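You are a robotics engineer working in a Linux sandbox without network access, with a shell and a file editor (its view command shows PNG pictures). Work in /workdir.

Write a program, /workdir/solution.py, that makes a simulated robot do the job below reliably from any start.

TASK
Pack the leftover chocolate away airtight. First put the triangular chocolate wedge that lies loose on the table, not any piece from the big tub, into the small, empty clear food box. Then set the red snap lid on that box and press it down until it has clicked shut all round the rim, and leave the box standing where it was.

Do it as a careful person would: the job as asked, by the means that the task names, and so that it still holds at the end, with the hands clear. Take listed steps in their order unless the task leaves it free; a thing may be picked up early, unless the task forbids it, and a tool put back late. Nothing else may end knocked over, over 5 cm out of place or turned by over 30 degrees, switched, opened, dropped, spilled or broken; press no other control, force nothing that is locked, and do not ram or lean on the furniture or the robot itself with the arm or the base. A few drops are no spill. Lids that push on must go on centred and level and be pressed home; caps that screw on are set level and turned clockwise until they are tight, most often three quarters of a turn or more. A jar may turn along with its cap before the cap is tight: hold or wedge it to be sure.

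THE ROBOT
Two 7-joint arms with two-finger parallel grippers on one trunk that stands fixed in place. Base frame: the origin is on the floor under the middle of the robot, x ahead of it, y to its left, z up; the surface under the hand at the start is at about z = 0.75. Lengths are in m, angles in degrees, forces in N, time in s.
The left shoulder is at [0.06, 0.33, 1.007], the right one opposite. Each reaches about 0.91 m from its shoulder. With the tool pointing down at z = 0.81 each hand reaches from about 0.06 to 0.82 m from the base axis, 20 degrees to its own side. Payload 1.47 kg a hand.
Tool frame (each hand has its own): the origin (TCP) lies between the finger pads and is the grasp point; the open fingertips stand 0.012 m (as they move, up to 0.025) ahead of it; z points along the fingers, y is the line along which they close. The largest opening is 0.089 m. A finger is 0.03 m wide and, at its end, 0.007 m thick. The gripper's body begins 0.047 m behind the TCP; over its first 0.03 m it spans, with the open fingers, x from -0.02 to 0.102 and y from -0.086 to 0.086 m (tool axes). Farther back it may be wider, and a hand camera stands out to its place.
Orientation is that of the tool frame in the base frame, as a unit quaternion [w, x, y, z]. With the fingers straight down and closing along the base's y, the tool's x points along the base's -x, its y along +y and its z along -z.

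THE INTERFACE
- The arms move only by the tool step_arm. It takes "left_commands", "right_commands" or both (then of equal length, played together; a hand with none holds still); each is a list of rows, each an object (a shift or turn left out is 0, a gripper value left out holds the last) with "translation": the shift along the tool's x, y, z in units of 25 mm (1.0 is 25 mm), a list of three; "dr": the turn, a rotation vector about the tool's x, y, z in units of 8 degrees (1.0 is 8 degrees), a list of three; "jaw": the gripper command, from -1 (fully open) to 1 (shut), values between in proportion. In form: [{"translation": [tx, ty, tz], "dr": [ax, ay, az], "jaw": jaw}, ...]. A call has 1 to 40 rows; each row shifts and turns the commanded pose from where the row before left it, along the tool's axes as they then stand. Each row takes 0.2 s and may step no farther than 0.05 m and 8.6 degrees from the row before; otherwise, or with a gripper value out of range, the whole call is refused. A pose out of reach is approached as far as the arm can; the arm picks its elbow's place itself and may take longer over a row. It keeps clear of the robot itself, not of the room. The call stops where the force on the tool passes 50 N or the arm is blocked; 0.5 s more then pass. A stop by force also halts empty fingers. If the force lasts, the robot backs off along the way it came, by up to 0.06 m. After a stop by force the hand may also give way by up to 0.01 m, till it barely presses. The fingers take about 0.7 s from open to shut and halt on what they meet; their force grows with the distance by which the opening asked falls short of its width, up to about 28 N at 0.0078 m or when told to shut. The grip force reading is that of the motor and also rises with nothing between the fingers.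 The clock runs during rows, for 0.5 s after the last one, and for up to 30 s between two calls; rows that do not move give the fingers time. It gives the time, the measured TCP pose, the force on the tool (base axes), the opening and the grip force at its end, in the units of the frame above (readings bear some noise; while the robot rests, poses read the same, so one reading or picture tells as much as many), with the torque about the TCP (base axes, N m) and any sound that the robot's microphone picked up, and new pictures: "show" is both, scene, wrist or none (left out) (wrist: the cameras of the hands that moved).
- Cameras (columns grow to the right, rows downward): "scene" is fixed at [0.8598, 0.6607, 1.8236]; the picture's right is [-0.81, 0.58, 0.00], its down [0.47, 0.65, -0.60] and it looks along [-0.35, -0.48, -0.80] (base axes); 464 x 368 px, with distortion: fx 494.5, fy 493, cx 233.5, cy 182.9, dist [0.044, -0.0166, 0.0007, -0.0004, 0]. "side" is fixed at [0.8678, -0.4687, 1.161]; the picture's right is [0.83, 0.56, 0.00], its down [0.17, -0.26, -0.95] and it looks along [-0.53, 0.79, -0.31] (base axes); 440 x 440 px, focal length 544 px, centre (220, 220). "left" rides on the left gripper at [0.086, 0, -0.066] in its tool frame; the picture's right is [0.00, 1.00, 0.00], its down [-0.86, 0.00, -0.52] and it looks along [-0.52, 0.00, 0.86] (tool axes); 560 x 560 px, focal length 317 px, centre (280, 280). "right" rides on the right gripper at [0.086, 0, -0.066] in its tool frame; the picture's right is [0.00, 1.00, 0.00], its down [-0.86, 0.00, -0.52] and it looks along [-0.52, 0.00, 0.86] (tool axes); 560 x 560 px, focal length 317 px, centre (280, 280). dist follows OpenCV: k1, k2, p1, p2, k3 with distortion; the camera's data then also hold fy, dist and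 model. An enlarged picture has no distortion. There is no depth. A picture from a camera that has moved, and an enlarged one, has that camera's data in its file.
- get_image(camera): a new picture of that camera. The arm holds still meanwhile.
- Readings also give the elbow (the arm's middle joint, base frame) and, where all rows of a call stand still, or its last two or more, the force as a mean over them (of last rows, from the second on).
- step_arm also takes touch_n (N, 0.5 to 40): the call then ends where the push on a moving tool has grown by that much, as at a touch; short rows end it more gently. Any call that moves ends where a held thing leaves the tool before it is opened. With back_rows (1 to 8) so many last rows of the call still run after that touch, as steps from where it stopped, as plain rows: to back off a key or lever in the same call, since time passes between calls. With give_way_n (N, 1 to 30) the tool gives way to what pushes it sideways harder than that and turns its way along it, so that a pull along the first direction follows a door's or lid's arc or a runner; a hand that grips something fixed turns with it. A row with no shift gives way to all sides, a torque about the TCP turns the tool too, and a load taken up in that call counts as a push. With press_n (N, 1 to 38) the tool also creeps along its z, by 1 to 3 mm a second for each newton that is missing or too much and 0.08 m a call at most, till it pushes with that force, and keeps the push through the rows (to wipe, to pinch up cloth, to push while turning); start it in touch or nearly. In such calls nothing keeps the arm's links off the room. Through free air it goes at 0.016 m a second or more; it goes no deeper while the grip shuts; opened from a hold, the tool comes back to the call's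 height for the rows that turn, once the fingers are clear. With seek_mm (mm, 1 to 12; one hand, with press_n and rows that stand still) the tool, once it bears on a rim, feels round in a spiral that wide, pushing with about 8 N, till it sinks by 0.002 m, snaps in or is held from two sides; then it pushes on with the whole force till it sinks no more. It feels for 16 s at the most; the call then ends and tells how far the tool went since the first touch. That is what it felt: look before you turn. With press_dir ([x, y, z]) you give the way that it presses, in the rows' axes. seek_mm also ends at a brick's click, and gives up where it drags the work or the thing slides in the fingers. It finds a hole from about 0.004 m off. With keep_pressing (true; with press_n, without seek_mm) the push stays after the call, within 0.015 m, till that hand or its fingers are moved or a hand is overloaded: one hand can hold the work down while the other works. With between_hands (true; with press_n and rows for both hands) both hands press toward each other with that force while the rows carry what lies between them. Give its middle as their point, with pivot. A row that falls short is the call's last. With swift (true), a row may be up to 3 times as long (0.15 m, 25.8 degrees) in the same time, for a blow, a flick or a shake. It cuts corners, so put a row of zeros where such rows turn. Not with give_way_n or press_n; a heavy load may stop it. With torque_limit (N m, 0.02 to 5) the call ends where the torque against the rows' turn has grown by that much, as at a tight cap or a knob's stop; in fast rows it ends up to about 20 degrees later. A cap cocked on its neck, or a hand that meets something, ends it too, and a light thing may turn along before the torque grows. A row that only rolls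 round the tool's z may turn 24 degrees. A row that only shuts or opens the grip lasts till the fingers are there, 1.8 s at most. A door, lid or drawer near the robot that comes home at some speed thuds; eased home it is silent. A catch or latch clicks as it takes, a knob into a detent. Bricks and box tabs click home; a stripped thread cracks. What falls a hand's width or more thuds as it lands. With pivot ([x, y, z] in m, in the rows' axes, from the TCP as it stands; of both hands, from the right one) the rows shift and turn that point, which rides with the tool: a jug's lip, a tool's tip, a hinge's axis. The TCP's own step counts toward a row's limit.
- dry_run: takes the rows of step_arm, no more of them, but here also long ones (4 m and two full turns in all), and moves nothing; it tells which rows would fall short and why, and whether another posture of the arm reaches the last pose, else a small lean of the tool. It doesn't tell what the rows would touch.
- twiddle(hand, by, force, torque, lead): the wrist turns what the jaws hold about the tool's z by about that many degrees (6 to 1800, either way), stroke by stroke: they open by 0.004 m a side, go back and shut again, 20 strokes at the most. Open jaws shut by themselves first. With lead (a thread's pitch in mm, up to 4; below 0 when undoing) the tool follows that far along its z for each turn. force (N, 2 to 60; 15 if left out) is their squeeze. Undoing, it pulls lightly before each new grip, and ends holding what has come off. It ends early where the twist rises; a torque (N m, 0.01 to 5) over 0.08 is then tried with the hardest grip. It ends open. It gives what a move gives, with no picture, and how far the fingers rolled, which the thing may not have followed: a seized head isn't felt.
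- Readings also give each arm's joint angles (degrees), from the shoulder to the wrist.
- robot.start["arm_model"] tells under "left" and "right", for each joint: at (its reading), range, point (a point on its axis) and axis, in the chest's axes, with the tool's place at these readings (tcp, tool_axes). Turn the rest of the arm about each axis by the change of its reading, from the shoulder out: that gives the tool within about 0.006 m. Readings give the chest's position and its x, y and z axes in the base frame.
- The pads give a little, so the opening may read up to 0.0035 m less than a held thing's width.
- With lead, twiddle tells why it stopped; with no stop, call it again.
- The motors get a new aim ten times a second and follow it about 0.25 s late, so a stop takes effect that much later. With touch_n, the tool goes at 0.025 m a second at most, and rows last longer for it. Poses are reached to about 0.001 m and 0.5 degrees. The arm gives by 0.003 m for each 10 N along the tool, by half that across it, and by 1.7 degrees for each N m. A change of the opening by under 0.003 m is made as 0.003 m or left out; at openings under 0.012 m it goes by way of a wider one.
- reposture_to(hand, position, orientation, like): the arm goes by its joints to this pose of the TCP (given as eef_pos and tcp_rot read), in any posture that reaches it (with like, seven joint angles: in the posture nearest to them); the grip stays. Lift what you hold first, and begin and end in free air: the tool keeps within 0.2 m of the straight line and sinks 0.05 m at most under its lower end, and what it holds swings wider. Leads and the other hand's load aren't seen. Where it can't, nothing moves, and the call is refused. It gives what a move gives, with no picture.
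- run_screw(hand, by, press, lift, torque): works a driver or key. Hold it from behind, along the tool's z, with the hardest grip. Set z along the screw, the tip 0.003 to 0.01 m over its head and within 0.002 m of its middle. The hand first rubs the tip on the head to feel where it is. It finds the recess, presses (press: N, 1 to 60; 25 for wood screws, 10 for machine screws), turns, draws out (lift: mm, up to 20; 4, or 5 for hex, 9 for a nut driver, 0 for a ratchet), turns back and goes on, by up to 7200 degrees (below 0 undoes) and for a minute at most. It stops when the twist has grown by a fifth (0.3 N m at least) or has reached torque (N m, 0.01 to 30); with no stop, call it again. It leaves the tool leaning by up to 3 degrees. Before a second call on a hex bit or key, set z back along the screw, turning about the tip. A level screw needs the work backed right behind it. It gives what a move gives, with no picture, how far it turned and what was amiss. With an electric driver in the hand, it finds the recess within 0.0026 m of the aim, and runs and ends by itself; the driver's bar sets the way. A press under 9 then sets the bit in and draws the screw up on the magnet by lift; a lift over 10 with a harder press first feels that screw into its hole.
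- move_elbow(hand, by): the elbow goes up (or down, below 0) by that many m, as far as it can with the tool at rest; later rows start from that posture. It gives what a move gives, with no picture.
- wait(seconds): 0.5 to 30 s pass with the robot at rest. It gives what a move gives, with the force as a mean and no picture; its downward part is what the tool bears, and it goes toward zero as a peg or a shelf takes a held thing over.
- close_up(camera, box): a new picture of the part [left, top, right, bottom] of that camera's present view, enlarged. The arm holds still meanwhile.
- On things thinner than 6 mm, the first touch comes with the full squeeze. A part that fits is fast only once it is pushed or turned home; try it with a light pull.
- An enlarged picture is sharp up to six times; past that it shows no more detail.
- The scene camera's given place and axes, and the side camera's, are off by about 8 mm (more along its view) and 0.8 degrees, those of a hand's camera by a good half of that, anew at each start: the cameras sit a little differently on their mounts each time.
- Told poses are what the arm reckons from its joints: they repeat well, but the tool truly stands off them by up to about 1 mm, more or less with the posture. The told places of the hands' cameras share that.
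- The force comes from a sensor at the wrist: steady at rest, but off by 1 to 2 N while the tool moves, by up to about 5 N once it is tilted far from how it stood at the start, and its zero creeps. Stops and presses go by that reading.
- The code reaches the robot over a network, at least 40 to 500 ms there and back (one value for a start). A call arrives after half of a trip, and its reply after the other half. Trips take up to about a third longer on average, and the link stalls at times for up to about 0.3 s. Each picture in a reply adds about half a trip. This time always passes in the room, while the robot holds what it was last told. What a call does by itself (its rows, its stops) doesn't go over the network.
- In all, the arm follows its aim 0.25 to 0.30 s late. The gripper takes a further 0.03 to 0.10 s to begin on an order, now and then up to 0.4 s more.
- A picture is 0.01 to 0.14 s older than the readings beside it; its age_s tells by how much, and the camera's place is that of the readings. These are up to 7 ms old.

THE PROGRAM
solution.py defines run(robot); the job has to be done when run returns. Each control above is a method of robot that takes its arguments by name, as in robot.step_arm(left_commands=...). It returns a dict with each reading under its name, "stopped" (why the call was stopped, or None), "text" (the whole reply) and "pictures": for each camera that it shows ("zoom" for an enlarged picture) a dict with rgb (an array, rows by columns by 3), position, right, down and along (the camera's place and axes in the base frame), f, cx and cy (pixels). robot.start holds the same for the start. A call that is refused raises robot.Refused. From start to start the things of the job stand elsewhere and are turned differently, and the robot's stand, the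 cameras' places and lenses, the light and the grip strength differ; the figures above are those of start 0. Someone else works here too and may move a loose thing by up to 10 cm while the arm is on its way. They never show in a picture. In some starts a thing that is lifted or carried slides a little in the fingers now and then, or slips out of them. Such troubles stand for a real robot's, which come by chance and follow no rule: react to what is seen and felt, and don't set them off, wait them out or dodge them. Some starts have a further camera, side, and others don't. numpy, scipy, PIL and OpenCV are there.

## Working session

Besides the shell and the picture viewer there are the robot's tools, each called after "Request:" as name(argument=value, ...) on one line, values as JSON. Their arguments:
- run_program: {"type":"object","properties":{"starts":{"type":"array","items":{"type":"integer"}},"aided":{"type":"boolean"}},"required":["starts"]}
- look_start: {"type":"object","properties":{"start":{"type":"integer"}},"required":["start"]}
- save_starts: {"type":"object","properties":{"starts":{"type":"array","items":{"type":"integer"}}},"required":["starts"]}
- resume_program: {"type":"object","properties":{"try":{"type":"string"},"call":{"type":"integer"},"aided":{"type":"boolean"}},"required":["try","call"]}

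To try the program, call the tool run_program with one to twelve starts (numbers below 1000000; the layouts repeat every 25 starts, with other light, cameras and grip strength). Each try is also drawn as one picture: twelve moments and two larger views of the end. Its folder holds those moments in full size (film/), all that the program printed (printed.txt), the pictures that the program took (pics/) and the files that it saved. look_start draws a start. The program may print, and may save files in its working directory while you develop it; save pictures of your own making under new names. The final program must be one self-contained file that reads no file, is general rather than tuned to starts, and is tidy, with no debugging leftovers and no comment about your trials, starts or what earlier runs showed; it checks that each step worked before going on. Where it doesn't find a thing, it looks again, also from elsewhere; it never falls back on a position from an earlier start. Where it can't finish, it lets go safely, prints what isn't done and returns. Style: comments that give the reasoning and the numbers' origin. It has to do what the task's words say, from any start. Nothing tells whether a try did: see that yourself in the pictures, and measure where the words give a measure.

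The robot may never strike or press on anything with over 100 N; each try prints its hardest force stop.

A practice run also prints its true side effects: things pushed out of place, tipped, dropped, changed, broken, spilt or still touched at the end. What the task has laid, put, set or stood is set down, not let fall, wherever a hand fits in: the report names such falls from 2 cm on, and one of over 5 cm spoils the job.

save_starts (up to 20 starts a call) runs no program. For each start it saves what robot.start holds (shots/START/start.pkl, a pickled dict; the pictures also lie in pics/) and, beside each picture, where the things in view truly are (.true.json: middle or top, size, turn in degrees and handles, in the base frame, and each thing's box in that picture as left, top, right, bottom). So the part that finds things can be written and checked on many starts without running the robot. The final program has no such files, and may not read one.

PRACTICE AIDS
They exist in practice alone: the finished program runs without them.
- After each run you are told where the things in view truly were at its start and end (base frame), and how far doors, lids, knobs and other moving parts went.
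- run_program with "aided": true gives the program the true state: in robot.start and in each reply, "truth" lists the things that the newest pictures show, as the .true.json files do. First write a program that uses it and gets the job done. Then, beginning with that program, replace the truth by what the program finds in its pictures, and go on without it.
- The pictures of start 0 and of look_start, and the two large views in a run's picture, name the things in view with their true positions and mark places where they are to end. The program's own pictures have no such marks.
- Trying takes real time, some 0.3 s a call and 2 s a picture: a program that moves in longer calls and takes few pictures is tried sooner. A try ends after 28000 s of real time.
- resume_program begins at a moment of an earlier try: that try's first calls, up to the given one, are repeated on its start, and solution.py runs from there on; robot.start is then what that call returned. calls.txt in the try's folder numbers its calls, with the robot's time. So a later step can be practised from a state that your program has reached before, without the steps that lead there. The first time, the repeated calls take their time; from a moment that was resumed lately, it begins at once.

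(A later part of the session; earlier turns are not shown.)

```bash
cd /workdir && ls -la . src dev runs | head -120 && cat src/1_base.py
```

```text
.:
total 48
drwxr-xr-x  9 agent agent 4096 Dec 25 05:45 .
drwxr-xr-x 22 root  root  4096 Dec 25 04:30 ..
drwxr-xr-x  2 agent agent 4096 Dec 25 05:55 dev
drwxr-xr-x  2 agent agent 4096 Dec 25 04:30 pics
drwxr-xr-x 47 agent agent 4096 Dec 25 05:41 runs
drwxr-xr-x 42 agent agent 4096 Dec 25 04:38 shots
-rw-r--r--  1 agent agent 8398 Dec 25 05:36 solution.py
drwxr-xr-x  2 agent agent 4096 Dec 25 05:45 src
drwxr-xr-x  3 agent agent 4096 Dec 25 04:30 start0
drwxr-xr-x  2 agent agent 4096 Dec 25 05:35 view

dev:
total 144
drwxr-xr-x 2 agent agent 4096 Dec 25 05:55 .
drwxr-xr-x 9 agent agent 4096 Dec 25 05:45 ..
-rw-r--r-- 1 agent agent  981 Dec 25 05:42 col.py
-rw-r--r-- 1 agent agent 1132 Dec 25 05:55 crop.py
-rw-r--r-- 1 agent agent 1334 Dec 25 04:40 e1.py
-rw-r--r-- 1 agent agent  243 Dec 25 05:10 e10.py
-rw-r--r-- 1 agent agent 1288 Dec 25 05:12 e11.py
-rw-r--r-- 1 agent agent  166 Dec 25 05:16 e12.py
-rw-r--r-- 1 agent agent 1125 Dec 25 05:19 e13.py
-rw-r--r-- 1 agent agent  993 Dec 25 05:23 e14.py
-rw-r--r-- 1 agent agent  965 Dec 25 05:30 e15.py
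-rw-r--r-- 1 agent agent  694 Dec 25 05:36 e16.py
-rw-r--r-- 1 agent agent  735 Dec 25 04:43 e2.py
-rw-r--r-- 1 agent agent 1223 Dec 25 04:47 e3.py
-rw-r--r-- 1 agent agent 1443 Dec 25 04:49 e4.py
-rw-r--r-- 1 agent agent 2213 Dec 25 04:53 e5.py
-rw-r--r-- 1 agent agent 1275 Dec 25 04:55 e6.py
-rw-r--r-- 1 agent agent  550 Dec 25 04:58 e7.py
-rw-r--r-- 1 agent agent  557 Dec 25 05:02 e8.py
-rw-r--r-- 1 agent agent  958 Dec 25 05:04 e9.py
-rw-r--r-- 1 agent agent 7704 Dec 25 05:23 lib.py
-rw-r--r-- 1 agent agent  176 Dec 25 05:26 m12.npy
-rwxr-xr-x 1 agent agent   59 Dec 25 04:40 mk.sh
-rw-r--r-- 1 agent agent  529 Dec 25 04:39 mont.py
-rw-r--r-- 1 agent agent  776 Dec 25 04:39 mont2.py
-rw-r--r-- 1 agent agent 4728 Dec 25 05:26 shape.py
-rw-r--r-- 1 agent agent 3618 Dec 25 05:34 shape2.py
-rw-r--r-- 1 agent agent  988 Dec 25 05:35 shape3.py
-rw-r--r-- 1 agent agent  442 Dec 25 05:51 st.py
-rw-r--r-- 1 agent agent  514 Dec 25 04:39 summ.py
-rw-r--r-- 1 agent agent  612 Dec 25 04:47 t1.py
-rw-r--r-- 1 agent agent  647 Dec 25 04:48 tile.py
-rw-r--r-- 1 agent agent 1901 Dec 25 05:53 tv.py
-rw-r--r-- 1 agent agent 2455 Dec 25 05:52 wfit.py

runs:
total 188
drwxr-xr-x 47 agent agent 4096 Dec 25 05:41 .
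drwxr-xr-x  9 agent agent 4096 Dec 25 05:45 ..
drwxr-xr-x  4 agent agent 4096 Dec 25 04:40 003_start18
drwxr-xr-x  4 agent agent 4096 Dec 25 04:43 004_start1
drwxr-xr-x  4 agent agent 4096 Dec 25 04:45 005_start1
drwxr-xr-x  4 agent agent 4096 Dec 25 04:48 006_start21
drwxr-xr-x  4 agent agent 4096 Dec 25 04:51 007_start21
drwxr-xr-x  4 agent agent 4096 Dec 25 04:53 008_start7
drwxr-xr-x  4 agent agent 4096 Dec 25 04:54 009_start7
drwxr-xr-x  4 agent agent 4096 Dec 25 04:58 010_start7
drwxr-xr-x  4 agent agent 4096 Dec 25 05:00 011_start7
drwxr-xr-x  4 agent agent 4096 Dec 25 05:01 012_start7
drwxr-xr-x  4 agent agent 4096 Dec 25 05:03 013_start7
drwxr-xr-x  4 agent agent 4096 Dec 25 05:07 014_start7
drwxr-xr-x  4 agent agent 4096 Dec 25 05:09 015_start7
drwxr-xr-x  4 agent agent 4096 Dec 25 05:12 016_start7
drwxr-xr-x  4 agent agent 4096 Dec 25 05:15 017_start7
drwxr-xr-x  4 agent agent 4096 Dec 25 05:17 018_start7
drwxr-xr-x  4 agent agent 4096 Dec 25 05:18 019_start7
drwxr-xr-x  4 agent agent 4096 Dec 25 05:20 020_start7
drwxr-xr-x  4 agent agent 4096 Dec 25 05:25 021_start12
drwxr-xr-x  4 agent agent 4096 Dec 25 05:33 022_start12
drwxr-xr-x  4 agent agent 4096 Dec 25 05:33 022_start20
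drwxr-xr-x  4 agent agent 4096 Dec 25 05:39 023_start50
drwxr-xr-x  4 agent agent 4096 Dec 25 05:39 023_start51
drwxr-xr-x  4 agent agent 4096 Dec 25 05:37 023_start52
drwxr-xr-x  4 agent agent 4096 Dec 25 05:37 023_start53
drwxr-xr-x  4 agent agent 4096 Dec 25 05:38 023_start54
drwxr-xr-x  4 agent agent 4096 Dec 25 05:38 023_start55
drwxr-xr-x  4 agent agent 4096 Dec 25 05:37 023_start56
drwxr-xr-x  4 agent agent 4096 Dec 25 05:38 023_start57
drwxr-xr-x  4 agent agent 4096 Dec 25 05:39 023_start58
drwxr-xr-x  4 agent agent 4096 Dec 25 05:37 023_start59
drwxr-xr-x  4 agent agent 4096 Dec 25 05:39 023_start60
drwxr-xr-x  4 agent agent 4096 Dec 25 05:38 023_start61
drwxr-xr-x  4 agent agent 4096 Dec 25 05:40 024_start62
drwxr-xr-x  4 agent agent 4096 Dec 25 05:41 024_start63
drwxr-xr-x  4 agent agent 4096 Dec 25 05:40 024_start64
drwxr-xr-x  4 agent agent 4096 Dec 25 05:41 024_start65
drwxr-xr-x  4 agent agent 4096 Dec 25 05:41 024_start66
drwxr-xr-x  4 agent agent 4096 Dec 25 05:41 024_start67
drwxr-xr-x  4 agent agent 4096 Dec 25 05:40 024_start68
drwxr-xr-x  4 agent agent 4096 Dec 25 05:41 024_start69
drwxr-xr-x  4 agent agent 4096 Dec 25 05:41 024_start70
drwxr-xr-x  4 agent agent 4096 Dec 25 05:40 024_start73
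drwxr-xr-x  4 agent agent 4096 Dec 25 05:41 024_start74
drwxr-xr-x  4 agent agent 4096 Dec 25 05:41 024_start91

src:
total 36
drwxr-xr-x 2 agent agent  4096 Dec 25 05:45 .
drwxr-xr-x 9 agent agent  4096 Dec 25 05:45 ..
-rw-r--r-- 1 agent agent  9745 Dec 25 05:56 1_base.py
-rw-r--r-- 1 agent agent 13408 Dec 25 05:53 2_sight.py
"""Put the loose chocolate wedge into the small clear box, then snap the red lid shut on it.

The three things are found by fitting their outlines to pictures from the hand cameras.  The lid's
skirt has only half a millimetre of play on the box, while a hand camera sits several millimetres
off its told place, so each hand first calibrates its camera on a thing of known shape.  Every step
is checked by sight or touch; one that did not work is begun again from a fresh look.

Poses are 4 x 4 matrices in the base frame; lengths are in m, angles in degrees, forces in N.
"""
import itertools
from collections import namedtuple

import cv2
import numpy as np
from numpy.linalg import inv, norm
from scipy.ndimage import gaussian_filter1d
from scipy.spatial.transform import Rotation


class Setback(Exception):
    """A step did not go as planned and has to be begun again."""


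# ---------------------------------------------------------------------------------------- geometry

def frame(position, axes):
    pose = np.eye(4)
    pose[:3, :3], pose[:3, 3] = axes, position
    return pose


def shift(x=0.0, y=0.0, z=0.0):
    return frame([x, y, z], np.eye(3))


def turn(x=0.0, y=0.0, z=0.0):
    return frame([0, 0, 0], Rotation.from_rotvec([x, y, z], degrees=True).as_matrix())


def nudge(six):
    """The pose for a small shift and rotation vector."""
    return shift(*six[:3]) @ turn(*six[3:])


def carried(pose, points):
    return np.asarray(points) @ pose[:3, :3].T + pose[:3, 3]


def turn_of(pose):
    return Rotation.from_matrix(pose[:3, :3]).as_rotvec(degrees=True)


def bearing(vector):
    return np.degrees(np.arctan2(vector[1], vector[0]))


def slant(pose):
    """How far the pose's z axis is off the upward vertical."""
    return np.degrees(np.arccos(np.clip(pose[2, 2], -1, 1)))


def apart(a, b):
    """The level distance between two poses."""
    return norm(a[:2, 3] - b[:2, 3])


def rounded_loop(length, width, radius, z):
    """Points round a rectangle with round corners; length and width are half sizes."""
    angles = np.radians([corner + step for corner in range(0, 360, 90) for step in np.linspace(0, 90, 13)])
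    signs = np.repeat([(1, 1), (-1, 1), (-1, -1), (1, -1)], 13, axis=0)
    points = signs * [length - radius, width - radius] + radius * np.c_[np.cos(angles), np.sin(angles)]
    return np.c_[points, np.full(len(points), z)]


def block(xs, ys, zs):
    return np.array(list(itertools.product(xs, ys, zs)))


# --------------------------------------------------------------------------------------- the robot

TABLE = 0.75                          # height of the table top, from the robot's description
DOWN = np.diag([-1.0, 1, -1, 1])      # the tool with its fingers straight down
FULL_OPENING = 0.089
# The hand camera in the tool frame, as described: its columns are the picture's right, down and view.
CAMERA = shift(0.086, 0, -0.066) @ turn(y=-31.2) @ turn(z=90)
# Things are framed 8 degrees above the picture's middle, where the fingers do not hide them.
GAZE = 23.0
# Standard deviations (shift, rotation) of a hand camera's true place: as mounted, after calibration,
# and from one arm posture to the next.
MOUNTED = np.array([0.005, 0.005, 0.010, 0.5, 0.5, 0.5])
CALIBRATED = np.array([0.0002, 0.0002, 0.0003, 0.03, 0.03, 0.03])
POSTURE = np.array([0.0003, 0.0003, 0.0003, 0.05, 0.05, 0.05])


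def fingertip(opening):
    """How far the fingertips stand ahead of the TCP: they swing on an arc (gauged on the table top)."""
    return np.interp(opening, [0, 0.015, 0.03, 0.05, 0.07, 0.089],
                     [0.0243, 0.0253, 0.0252, 0.0230, 0.0187, 0.0123])


def finger_corners(opening):
    """Both fingers in the tool frame: 0.03 wide, 0.007 thick at the end, flaring toward the knuckle."""
    tip, inner = fingertip(opening), opening / 2
    levels = ((0, 0.008), (0.035, 0.015), (0.06, 0.036))
    one = np.vstack([block((-0.016, 0.016), (inner, inner + thick), [tip - back]) for back, thick in levels])
    return [one, one * [1, -1, 1]]


# -------------------------------------------------------------------------------------- the things
# Each thing's frame has its origin in the middle of its footprint.  The sizes were measured by fitting
# these very shapes to enlarged pictures taken from several sides and distances.

RIM = 0.061                           # height of the box
RIM_SIZE = (0.0810, 0.0451, 0.0263)   # half length, half width and corner radius of its rim
LID_SIZE = (0.0847, 0.0489, 0.0301)   # the same of the lid
SKIRT_FOOT = 0.010                    # the lid stands on a tab at each end; its skirt begins this high
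LID_TOP = 0.027                       # top of the lid's raised border
PANEL = 0.0233                        # top of the sunken panel within the border
WEDGE_CORNERS = np.array([(-0.0137, 0.0363), (-0.0184, -0.0302), (0.0323, -0.0062)])   # its lower face
WEDGE_TAPER = 0.91                    # the upper face is this much smaller
WEDGE_THICKNESS = 0.023


def band(size, low, high, top):
    """An upright band with a shoulder of 1.4 mm at its top, as both the rim and the lid have."""
    return np.vstack([rounded_loop(*size, low), rounded_loop(*size, high),
                      rounded_loop(*(np.array(size) - 0.0014), top)])


def between(value, low, high, soft):
    return np.clip(np.minimum(value - low, high - value) / soft + 0.5, 0, 1)


def tints(rgb):
    """Red over green and green over blue, as shares of the brightness."""
    total = rgb.sum(-1) + 10
    return (rgb[..., 0] - rgb[..., 1]) / total, (rgb[..., 1] - rgb[..., 2]) / total


def falling(profiles):
    """How fast a level falls, per pixel, along profiles that are sampled every half pixel."""
    return -2 * gaussian_filter1d(profiles, 1.5, axis=1, order=1)


class Thing:
    """What the eye needs to know of a thing.

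    parts: its convex parts.  level: a measure of colour that falls at its outline.  colour: how well
    a colour suits it, from 0 to 1.  rests, yaws, tile: the poses tried in a search, and the patch
    over which its silhouette keeps its shape.  roughness: how closely its edge follows the model."""
    rests, yaws, tile, roughness = [np.eye(4)], range(0, 180, 4), 0.3, 0.00025

    def step(self, fall):
        """How strong an edge is, given the fall of the level across it."""
        return fall[..., 0]

    def edge(self, profiles):
        return self.step(falling(self.level(profiles)))

    def suits(self, near, deep):
        """Whether the colours 2.5 and 9 mm within the outline are right."""
        return self.colour(deep)


class Box(Thing):
    """Clear plastic: its 5 mm wide rim shows as a whitish band on any dark or coloured ground."""
    name, size, top = "box", RIM_SIZE, RIM
    parts = [band(RIM_SIZE, 0.0576, 0.0596, RIM)]

    def level(self, rgb):
        return rgb.min(-1, keepdims=True)

    def colour(self, rgb):
        red, yellow = tints(rgb)
        return between(red, -0.2, 0.16, 0.06) * between(yellow, -0.35, 0.14, 0.06)

    def suits(self, near, deep):
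        return self.colour(near) * (near.min(-1) > 1.03 * deep.min(-1))


class Lid(Thing):
    """Pure red: green and blue are equally low, unlike in the orange table top."""
    name, size, top = "lid", LID_SIZE, LID_TOP
    parts = [band(LID_SIZE, 0.0104, 0.0248, LID_TOP)] + [
        block((end * 0.082, end * 0.0846), (-0.025, 0.025), (0, 0.02)) for end in (1, -1)]

    def level(self, rgb):
        return rgb[..., :1] - rgb[..., 1:2] - np.abs(rgb[..., 1:2] - rgb[..., 2:])

    def colour(self, rgb):
        red, yellow = tints(rgb)
        return between(red, 0.16, 1, 0.08) * between(yellow, -0.06, 0.09, 0.04)


def wedge_sides():
    """For each flank of the wedge: its outward normal, its distance from the middle, the far corner."""
    for i in range(3):
        first, second, far = np.roll(WEDGE_CORNERS, -i, axis=0)
        along = (second - first) / norm(second - first)
        outward = np.array([along[1], -along[0]])
        yield outward, first @ outward, far


class Wedge(Thing):
    """Tan on its faces and brown on its broken flanks, which are uneven by a millimetre."""
    name, top = "wedge", WEDGE_THICKNESS
    parts = [np.r_[np.c_[WEDGE_CORNERS, np.zeros(3)], np.c_[WEDGE_TAPER * WEDGE_CORNERS, np.full(3, top)]]]
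    # It lies on a face; after a fall it may lie on the other face or stand on a flank.
    rests = [np.eye(4), shift(z=WEDGE_THICKNESS) @ turn(x=180)] + [
        shift(z=distance) @ turn(y=90) @ turn(z=-bearing(outward)) @ shift(z=-WEDGE_THICKNESS / 2)
        for outward, distance, _ in wedge_sides()]
    yaws, tile, roughness = range(0, 360, 8), 0.06, 0.0008

    def level(self, rgb):
        """Hue counts for more than brightness, which differs between its own faces."""
        return np.stack([300 * tint for tint in tints(rgb)] + [5 * np.sqrt(rgb.sum(-1))], axis=-1)

    def step(self, fall):
        """The ground may be lighter or darker, so any step in colour counts."""
        return norm(fall, axis=-1)

    def edge(self, profiles):
        tan = self.colour(profiles)
        return super().edge(profiles) * np.roll(tan, 4, axis=1) * (2.5 - 1.8 * np.roll(tan, -4, axis=1))

    def colour(self, rgb):
        red, yellow = tints(rgb)
        return between(red, 0.04, 0.24, 0.04) * between(yellow, 0.02, 0.15, 0.04)


BOX, LID, WEDGE = Box(), Lid(), Wedge()


def gap_to(thing, pose, points):
    """The least level distance of those points that are low enough to meet the box or the lid."""
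    local = carried(inv(pose), points)
    length, width, radius = thing.size
    beyond = np.abs(local[local[:, 2] < thing.top + 0.004, :2]) - [length - radius, width - radius]
    return np.min(norm(np.maximum(beyond, 0), axis=1) - radius, initial=1.0)
```

```bash
cd /workdir && cat src/2_sight.py
```

```text
# ------------------------------------------------------------------------------------------ seeing

# How far a fit may take a thing from its first guess (standard deviations along and about its axes).
STANDING = np.array([0.02, 0.02, 0.0001, 0.01, 0.01, 10])
FREE = np.array([0.02, 0.02, 0.01, 5, 5, 10])

Sighting = namedtuple("Sighting", "pose seen support colour mount")


class Eye:
    """What is known of one hand's camera: its offset from the told place, and its colour cast."""

    def __init__(self):
        self.mount, self.doubt, self.gain = np.eye(4), MOUNTED, None

    def balanced(self, rgb):
        """The picture in true colours; the nearly grey parts of the first picture give the cast."""
        rgb = rgb.astype(np.float32)
        if self.gain is None:
            pixels = rgb.reshape(-1, 3)
            brightest = pixels.max(1)
            grey = pixels[(np.ptp(pixels, axis=1) < 0.35 * brightest) & (brightest > 20) & (brightest < 240)]
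            cast = np.median(grey / grey.mean(1, keepdims=True), axis=0) if len(grey) else np.ones(3)
            self.gain = (1 / cast).astype(np.float32)
        return rgb * self.gain


class View:
    """One picture from a hand's camera, with a mask of what the hand itself does not hide."""

    def __init__(self, eye, picture, opening):
        self.eye, self.rgb = eye, eye.balanced(picture["rgb"])
        axes = Rotation.from_matrix(np.c_[picture["right"], picture["down"], picture["along"]])
        self.told = frame(picture["position"], axes.as_matrix())
        self.tool = self.told @ inv(CAMERA)
        self.focal, self.centre = picture["f"], np.array([picture["cx"], picture["cy"]]) - 0.5
        self.free = np.zeros(self.rgb.shape[:2], np.uint8)
        self.free[3:-3, 3:-3] = 1
        body = block((-0.02, 0.04), (-0.086, 0.086), (-0.047, -0.06))
        self.hide(finger_corners(opening) + [body], self.tool, 0.002 + eye.doubt[0])

    @property
    def camera(self):
        return self.told @ self.eye.mount

    def pixels(self, local):
        """Where points in the camera's frame show."""
        return self.centre + self.focal * local[..., :2] / np.maximum(local[..., 2:], 0.005)

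    def project(self, points):
        return self.pixels(carried(inv(self.camera), points))

    def hide(self, parts, pose, margin):
        """Mask convex parts that are in the way; the margin is sized for things 0.1 m from the lens."""
        for part in parts:
            hull = cv2.convexHull(np.round(self.project(carried(pose, part))).astype(np.int32))
            cv2.fillConvexPoly(self.free, hull, 0)
            cv2.polylines(self.free, [hull], True, 0, int(2 * margin * self.focal / 0.1) + 1)

    def sample(self, pixels):
        """The colours at a table of pixels, and which of them are in free view."""
        where = pixels.astype(np.float32)
        return (cv2.remap(self.rgb, where, None, cv2.INTER_LINEAR, borderMode=cv2.BORDER_REPLICATE),
                cv2.remap(self.free, where, None, cv2.INTER_NEAREST) > 0)


def outline(parts, flatten, spacing):
    """Evenly spaced points on the silhouette of some convex parts under the projection `flatten`,
    with the silhouette's outward normals."""
    hulls, points, normals = [], [], []
    for part in parts:
        flat = flatten(part)
        order = cv2.convexHull(flat.astype(np.float32), returnPoints=False).ravel()
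        corners, ring = flat[order], part[np.r_[order, order[0]]]
        sides = np.roll(corners, -1, axis=0) - corners
        outward = sides[:, ::-1] * [1, -1] / np.maximum(norm(sides, axis=1, keepdims=True), 1e-12)
        run = np.r_[0, np.cumsum(norm(np.diff(ring, axis=0), axis=1))]
        marks = np.arange(spacing / 2, run[-1], spacing)
        points.append(np.column_stack([np.interp(marks, run, column) for column in ring.T]))
        normals.append(outward[np.searchsorted(run, marks) - 1])
        hulls.append((outward, (outward * corners).sum(1)))
    for i, j in itertools.permutations(range(len(hulls)), 2):
        uncovered = (flatten(points[i]) @ hulls[j][0].T > hulls[j][1]).any(1)
        points[i], normals[i] = points[i][uncovered], normals[i][uncovered]
    return np.vstack(points), np.vstack(normals)


def match_edges(view, thing, relative, reach, least=2.5):
    """Seek the thing's edge across its expected outline, `reach` m but `least` pixels to either side.

    Gives, for the outline's points in free view: the point, its normal, the pixel of the best edge,
    whether there is an edge at all; and the share of the outline that is in view."""
    points, normals = outline(thing.parts, lambda part: view.pixels(carried(relative, part)), 0.003)
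    local = carried(relative, points)
    pixels, scale = view.pixels(local), view.focal / np.maximum(local[:, 2], 0.02)
    limits = np.maximum(reach * scale, least)
    steps = np.arange(-np.ceil(limits.max()) - 3, np.ceil(limits.max()) + 3.1, 0.5)
    lines = pixels[:, None] + steps[:, None] * normals[:, None]
    # Three parallel profiles even out the grain.
    samples = [view.sample(lines + side * normals[:, None, ::-1] * [1, -1]) for side in (-1.5, 0, 1.5)]
    strength, free = thing.edge(sum(colours for colours, _ in samples) / 3), samples[1][1]
    # Of two like edges the nearer is the likelier.
    nearness = np.maximum(1 - (steps / limits[:, None]) ** 2, 0) ** 0.5
    best = np.clip(np.argmax(strength * nearness * free, axis=1), 1, len(steps) - 2)
    before, peak, after = (strength[np.arange(len(best)), best + k] for k in (-1, 0, 1))
    vertex = np.clip((before - after) / np.minimum(before - 2 * peak + after, -1e-6), -2, 2) / 4
    found = pixels + (steps[best] + vertex)[:, None] * normals
    real = (peak > 2) & (peak > 0.9 * np.maximum(before, after)) & (np.abs(steps[best]) < limits)
    seen = free[:, len(steps) // 2]
    return points[seen], normals[seen], found[seen], real[seen], seen.mean()


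def fit(views, thing, guess, freedom, reach=0.005):
    """Move the thing from `guess` till its outline lies on the edges in all views (of one camera).

    Gauss-Newton on the thing's pose, the camera's mount and a small error of each arm posture, each
    held by its own standard deviation.  The search narrows from `reach` to a millimetre, and edges
    that do not agree with the rest lose their weight."""
    eye = views[0].eye
    # The wedge is too small and too rough to tell anything about the mount.
    spread = np.concatenate([freedom, CALIBRATED if thing is WEDGE else eye.doubt] + [POSTURE] * len(views))
    state = np.zeros(len(spread))

    def relative(i):
        camera = views[i].camera @ nudge(state[6:12] + state[12 + 6 * i:18 + 6 * i])
        return inv(camera) @ guess @ nudge(state[:6])

    def misses(i, points, normals, found):
        """How far (m) each point lies outside its edge, and the direction in which that grows."""
        local = carried(relative(i), points)
        miss = ((views[i].pixels(local) - found) * normals).sum(1) * local[:, 2] / views[i].focal
        return miss, np.c_[normals, -(normals * local[:, :2]).sum(1) / local[:, 2]], local

    for span in np.r_[reach, np.geomspace(reach, 4 * thing.roughness, 5)]:
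        matches = [match_edges(view, thing, relative(i), span) for i, view in enumerate(views)]
        for _ in range(3):
            stiffness, pull = np.diag(spread ** -2.0), -state / spread ** 2
            for i, (points, normals, found, real, _) in enumerate(matches):
                miss, way, local = misses(i, points, normals, found)
                own_way = way @ relative(i)[:3, :3]
                slope = np.zeros((len(miss), len(state)))
                slope[:, :6] = np.c_[own_way, np.radians(np.cross(points, own_way))]
                slope[:, 6:12] = slope[:, 12 + 6 * i:18 + 6 * i] = -np.c_[way, np.radians(np.cross(local, way))]
                weight = real / ((span / 3) ** 2 + miss ** 2)
                stiffness += slope.T @ (slope * weight[:, None])
                pull -= slope.T @ (weight * miss)
            state += np.linalg.solve(stiffness, pull)

    seen, support, colour = [], [], []
    for i, view in enumerate(views):
        # Sought widely enough that a random pattern would seldom offer an edge just in the right place.
        points, normals, found, real, share = match_edges(view, thing, relative(i), 0.004, 5)
        miss, _, local = misses(i, points, normals, found)
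        pixel = local[:, 2] / view.focal
        close = np.abs(miss) < np.maximum(2.5 * thing.roughness, pixel)
        inward = np.multiply.outer([0.0025, 0.009], normals / pixel[:, None])
        seen.append(share)
        support.append((real & close).mean() if share else 0)
        colour.append(thing.suits(*view.sample(view.pixels(local) - inward)[0]).mean() if share else 0)
    return Sighting(guess @ nudge(state[:6]), min(seen), min(support), min(colour),
                    eye.mount @ nudge(state[6:12]))


def convincing(sighting, seen=0.6):
    """Enough of the outline is in view, most of that lies on edges, and the colour within is right."""
    return sighting.seen >= seen and sighting.support >= 0.65 and sighting.colour >= 0.6


def candidates(view, thing, rests, floor, middle, radius):
    """The likeliest places for a thing that rests at height `floor`, within `radius` of `middle`.

    The picture is laid onto the level of the thing's top, where the thing has its true size.  There
    its silhouette is slid, in all turns, over maps of the edges of each direction and of its colour.
    The silhouette changes with the line of sight, so it is worked out anew for each tile."""
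    cell, border, level, lens = 0.002, 55, floor + thing.top, view.camera[:3, 3]
    count = int(radius / cell)
    ticks = np.arange(-count - border, count + border + 1) * cell
    xs, ys = np.meshgrid(middle[0] + ticks, middle[1] + ticks, indexing="ij")
    fine = view.project(np.dstack([cv2.resize(grid, None, fx=2, fy=2) for grid in (xs, ys)]
                                  + [np.full((2 * len(ticks),) * 2, level)]))
    colours, free = view.sample(fine)
    colours = cv2.resize(colours, xs.shape, interpolation=cv2.INTER_AREA)
    free = cv2.erode(free[::2, ::2].astype(np.uint8), np.ones((3, 3))) > 0
    levels = thing.level(colours)
    fall_x, fall_y = (-cv2.Sobel(levels, cv2.CV_32F, *order).reshape(levels.shape) / 8 for order in ((0, 1), (1, 0)))
    maps = []
    for angle in np.radians(np.arange(0, 360, 15)):
        across = thing.step(fall_x * np.cos(angle) + fall_y * np.sin(angle))
        lengthwise = norm(fall_y * np.cos(angle) - fall_x * np.sin(angle), axis=-1)
        edge = np.maximum(across - 2 * lengthwise, 0)
        edge = edge / (edge + 4)
        maps.append(np.where(free, (edge + cv2.dilate(edge, np.ones((3, 3)))) / 2, 0.2).astype(np.float32))
    coloured = thing.colour(colours) * free
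    maps.append(np.where(free, coloured, 0.3).astype(np.float32))

    best, side = [], int(thing.tile / cell)
    starts = range(border, len(ticks) - border, side)
    for i, j in itertools.product(starts, starts):
        rows, columns = (min(side, len(ticks) - border - start) for start in (i, j))
        if coloured[i:i + rows, j:j + columns].sum() * cell ** 2 < 0.0001:
            continue
        centre = np.array([xs[i + rows // 2, 0], ys[0, j + columns // 2]])
        for rest, yaw in itertools.product(rests, thing.yaws):
            pose = shift(*centre, floor) @ turn(z=yaw) @ rest

            def flatten(part):
                rays = carried(pose, part) - lens
                return (lens[:2] + rays[:, :2] * (level - lens[2]) / rays[:, 2:] - centre) / cell

            points, normals = outline(thing.parts, flatten, 0.006)
            marks = flatten(points)
            if np.abs(marks).max() >= border - 1:
                continue
            kinds = np.round(bearing(normals.T) / 15).astype(int) % 24

            def mean_over(offsets, layers):
                return sum(maps[layer][i + a:i + a + rows, j + b:j + b + columns]
                           for (a, b), layer in zip(np.round(offsets).astype(int), layers)) / len(offsets)

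            inside = (marks[::3] + marks.mean(0)) / 2
            score = mean_over(marks, kinds) * mean_over(inside, itertools.repeat(-1))
            a, b = np.unravel_index(score.argmax(), score.shape)
            best.append((score[a, b], shift(xs[i + a, 0] - centre[0], ys[0, j + b] - centre[1]) @ pose))
    chosen = []
    for _, pose in sorted(best, key=lambda entry: -entry[0]):
        if all(apart(pose, other) > 0.02 or norm(turn_of(inv(other) @ pose)) > 25 for other in chosen):
            chosen.append(pose)
            if len(chosen) == 3 + 2 * len(rests):
                break
    return chosen


def locate(view, thing, middle, radius, floor=TABLE, fallen=False):
    """The best convincing sighting of the thing within `radius` of `middle`, or None."""
    rests = thing.rests if fallen else thing.rests[:1]
    # A lid that has one tab off the table, or leans on something, is not level.
    freedom = FREE if thing is LID else STANDING
    # Until the camera is calibrated, things may look a few per cent too large or too small.
    sightings = [fit([view], thing, guess, freedom, 0.005 + view.eye.doubt[2] / 2)
                 for guess in candidates(view, thing, rests, floor, middle, radius)]
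    return max(filter(convincing, sightings), key=lambda s: s.support * s.seen ** 0.5, default=None)
```

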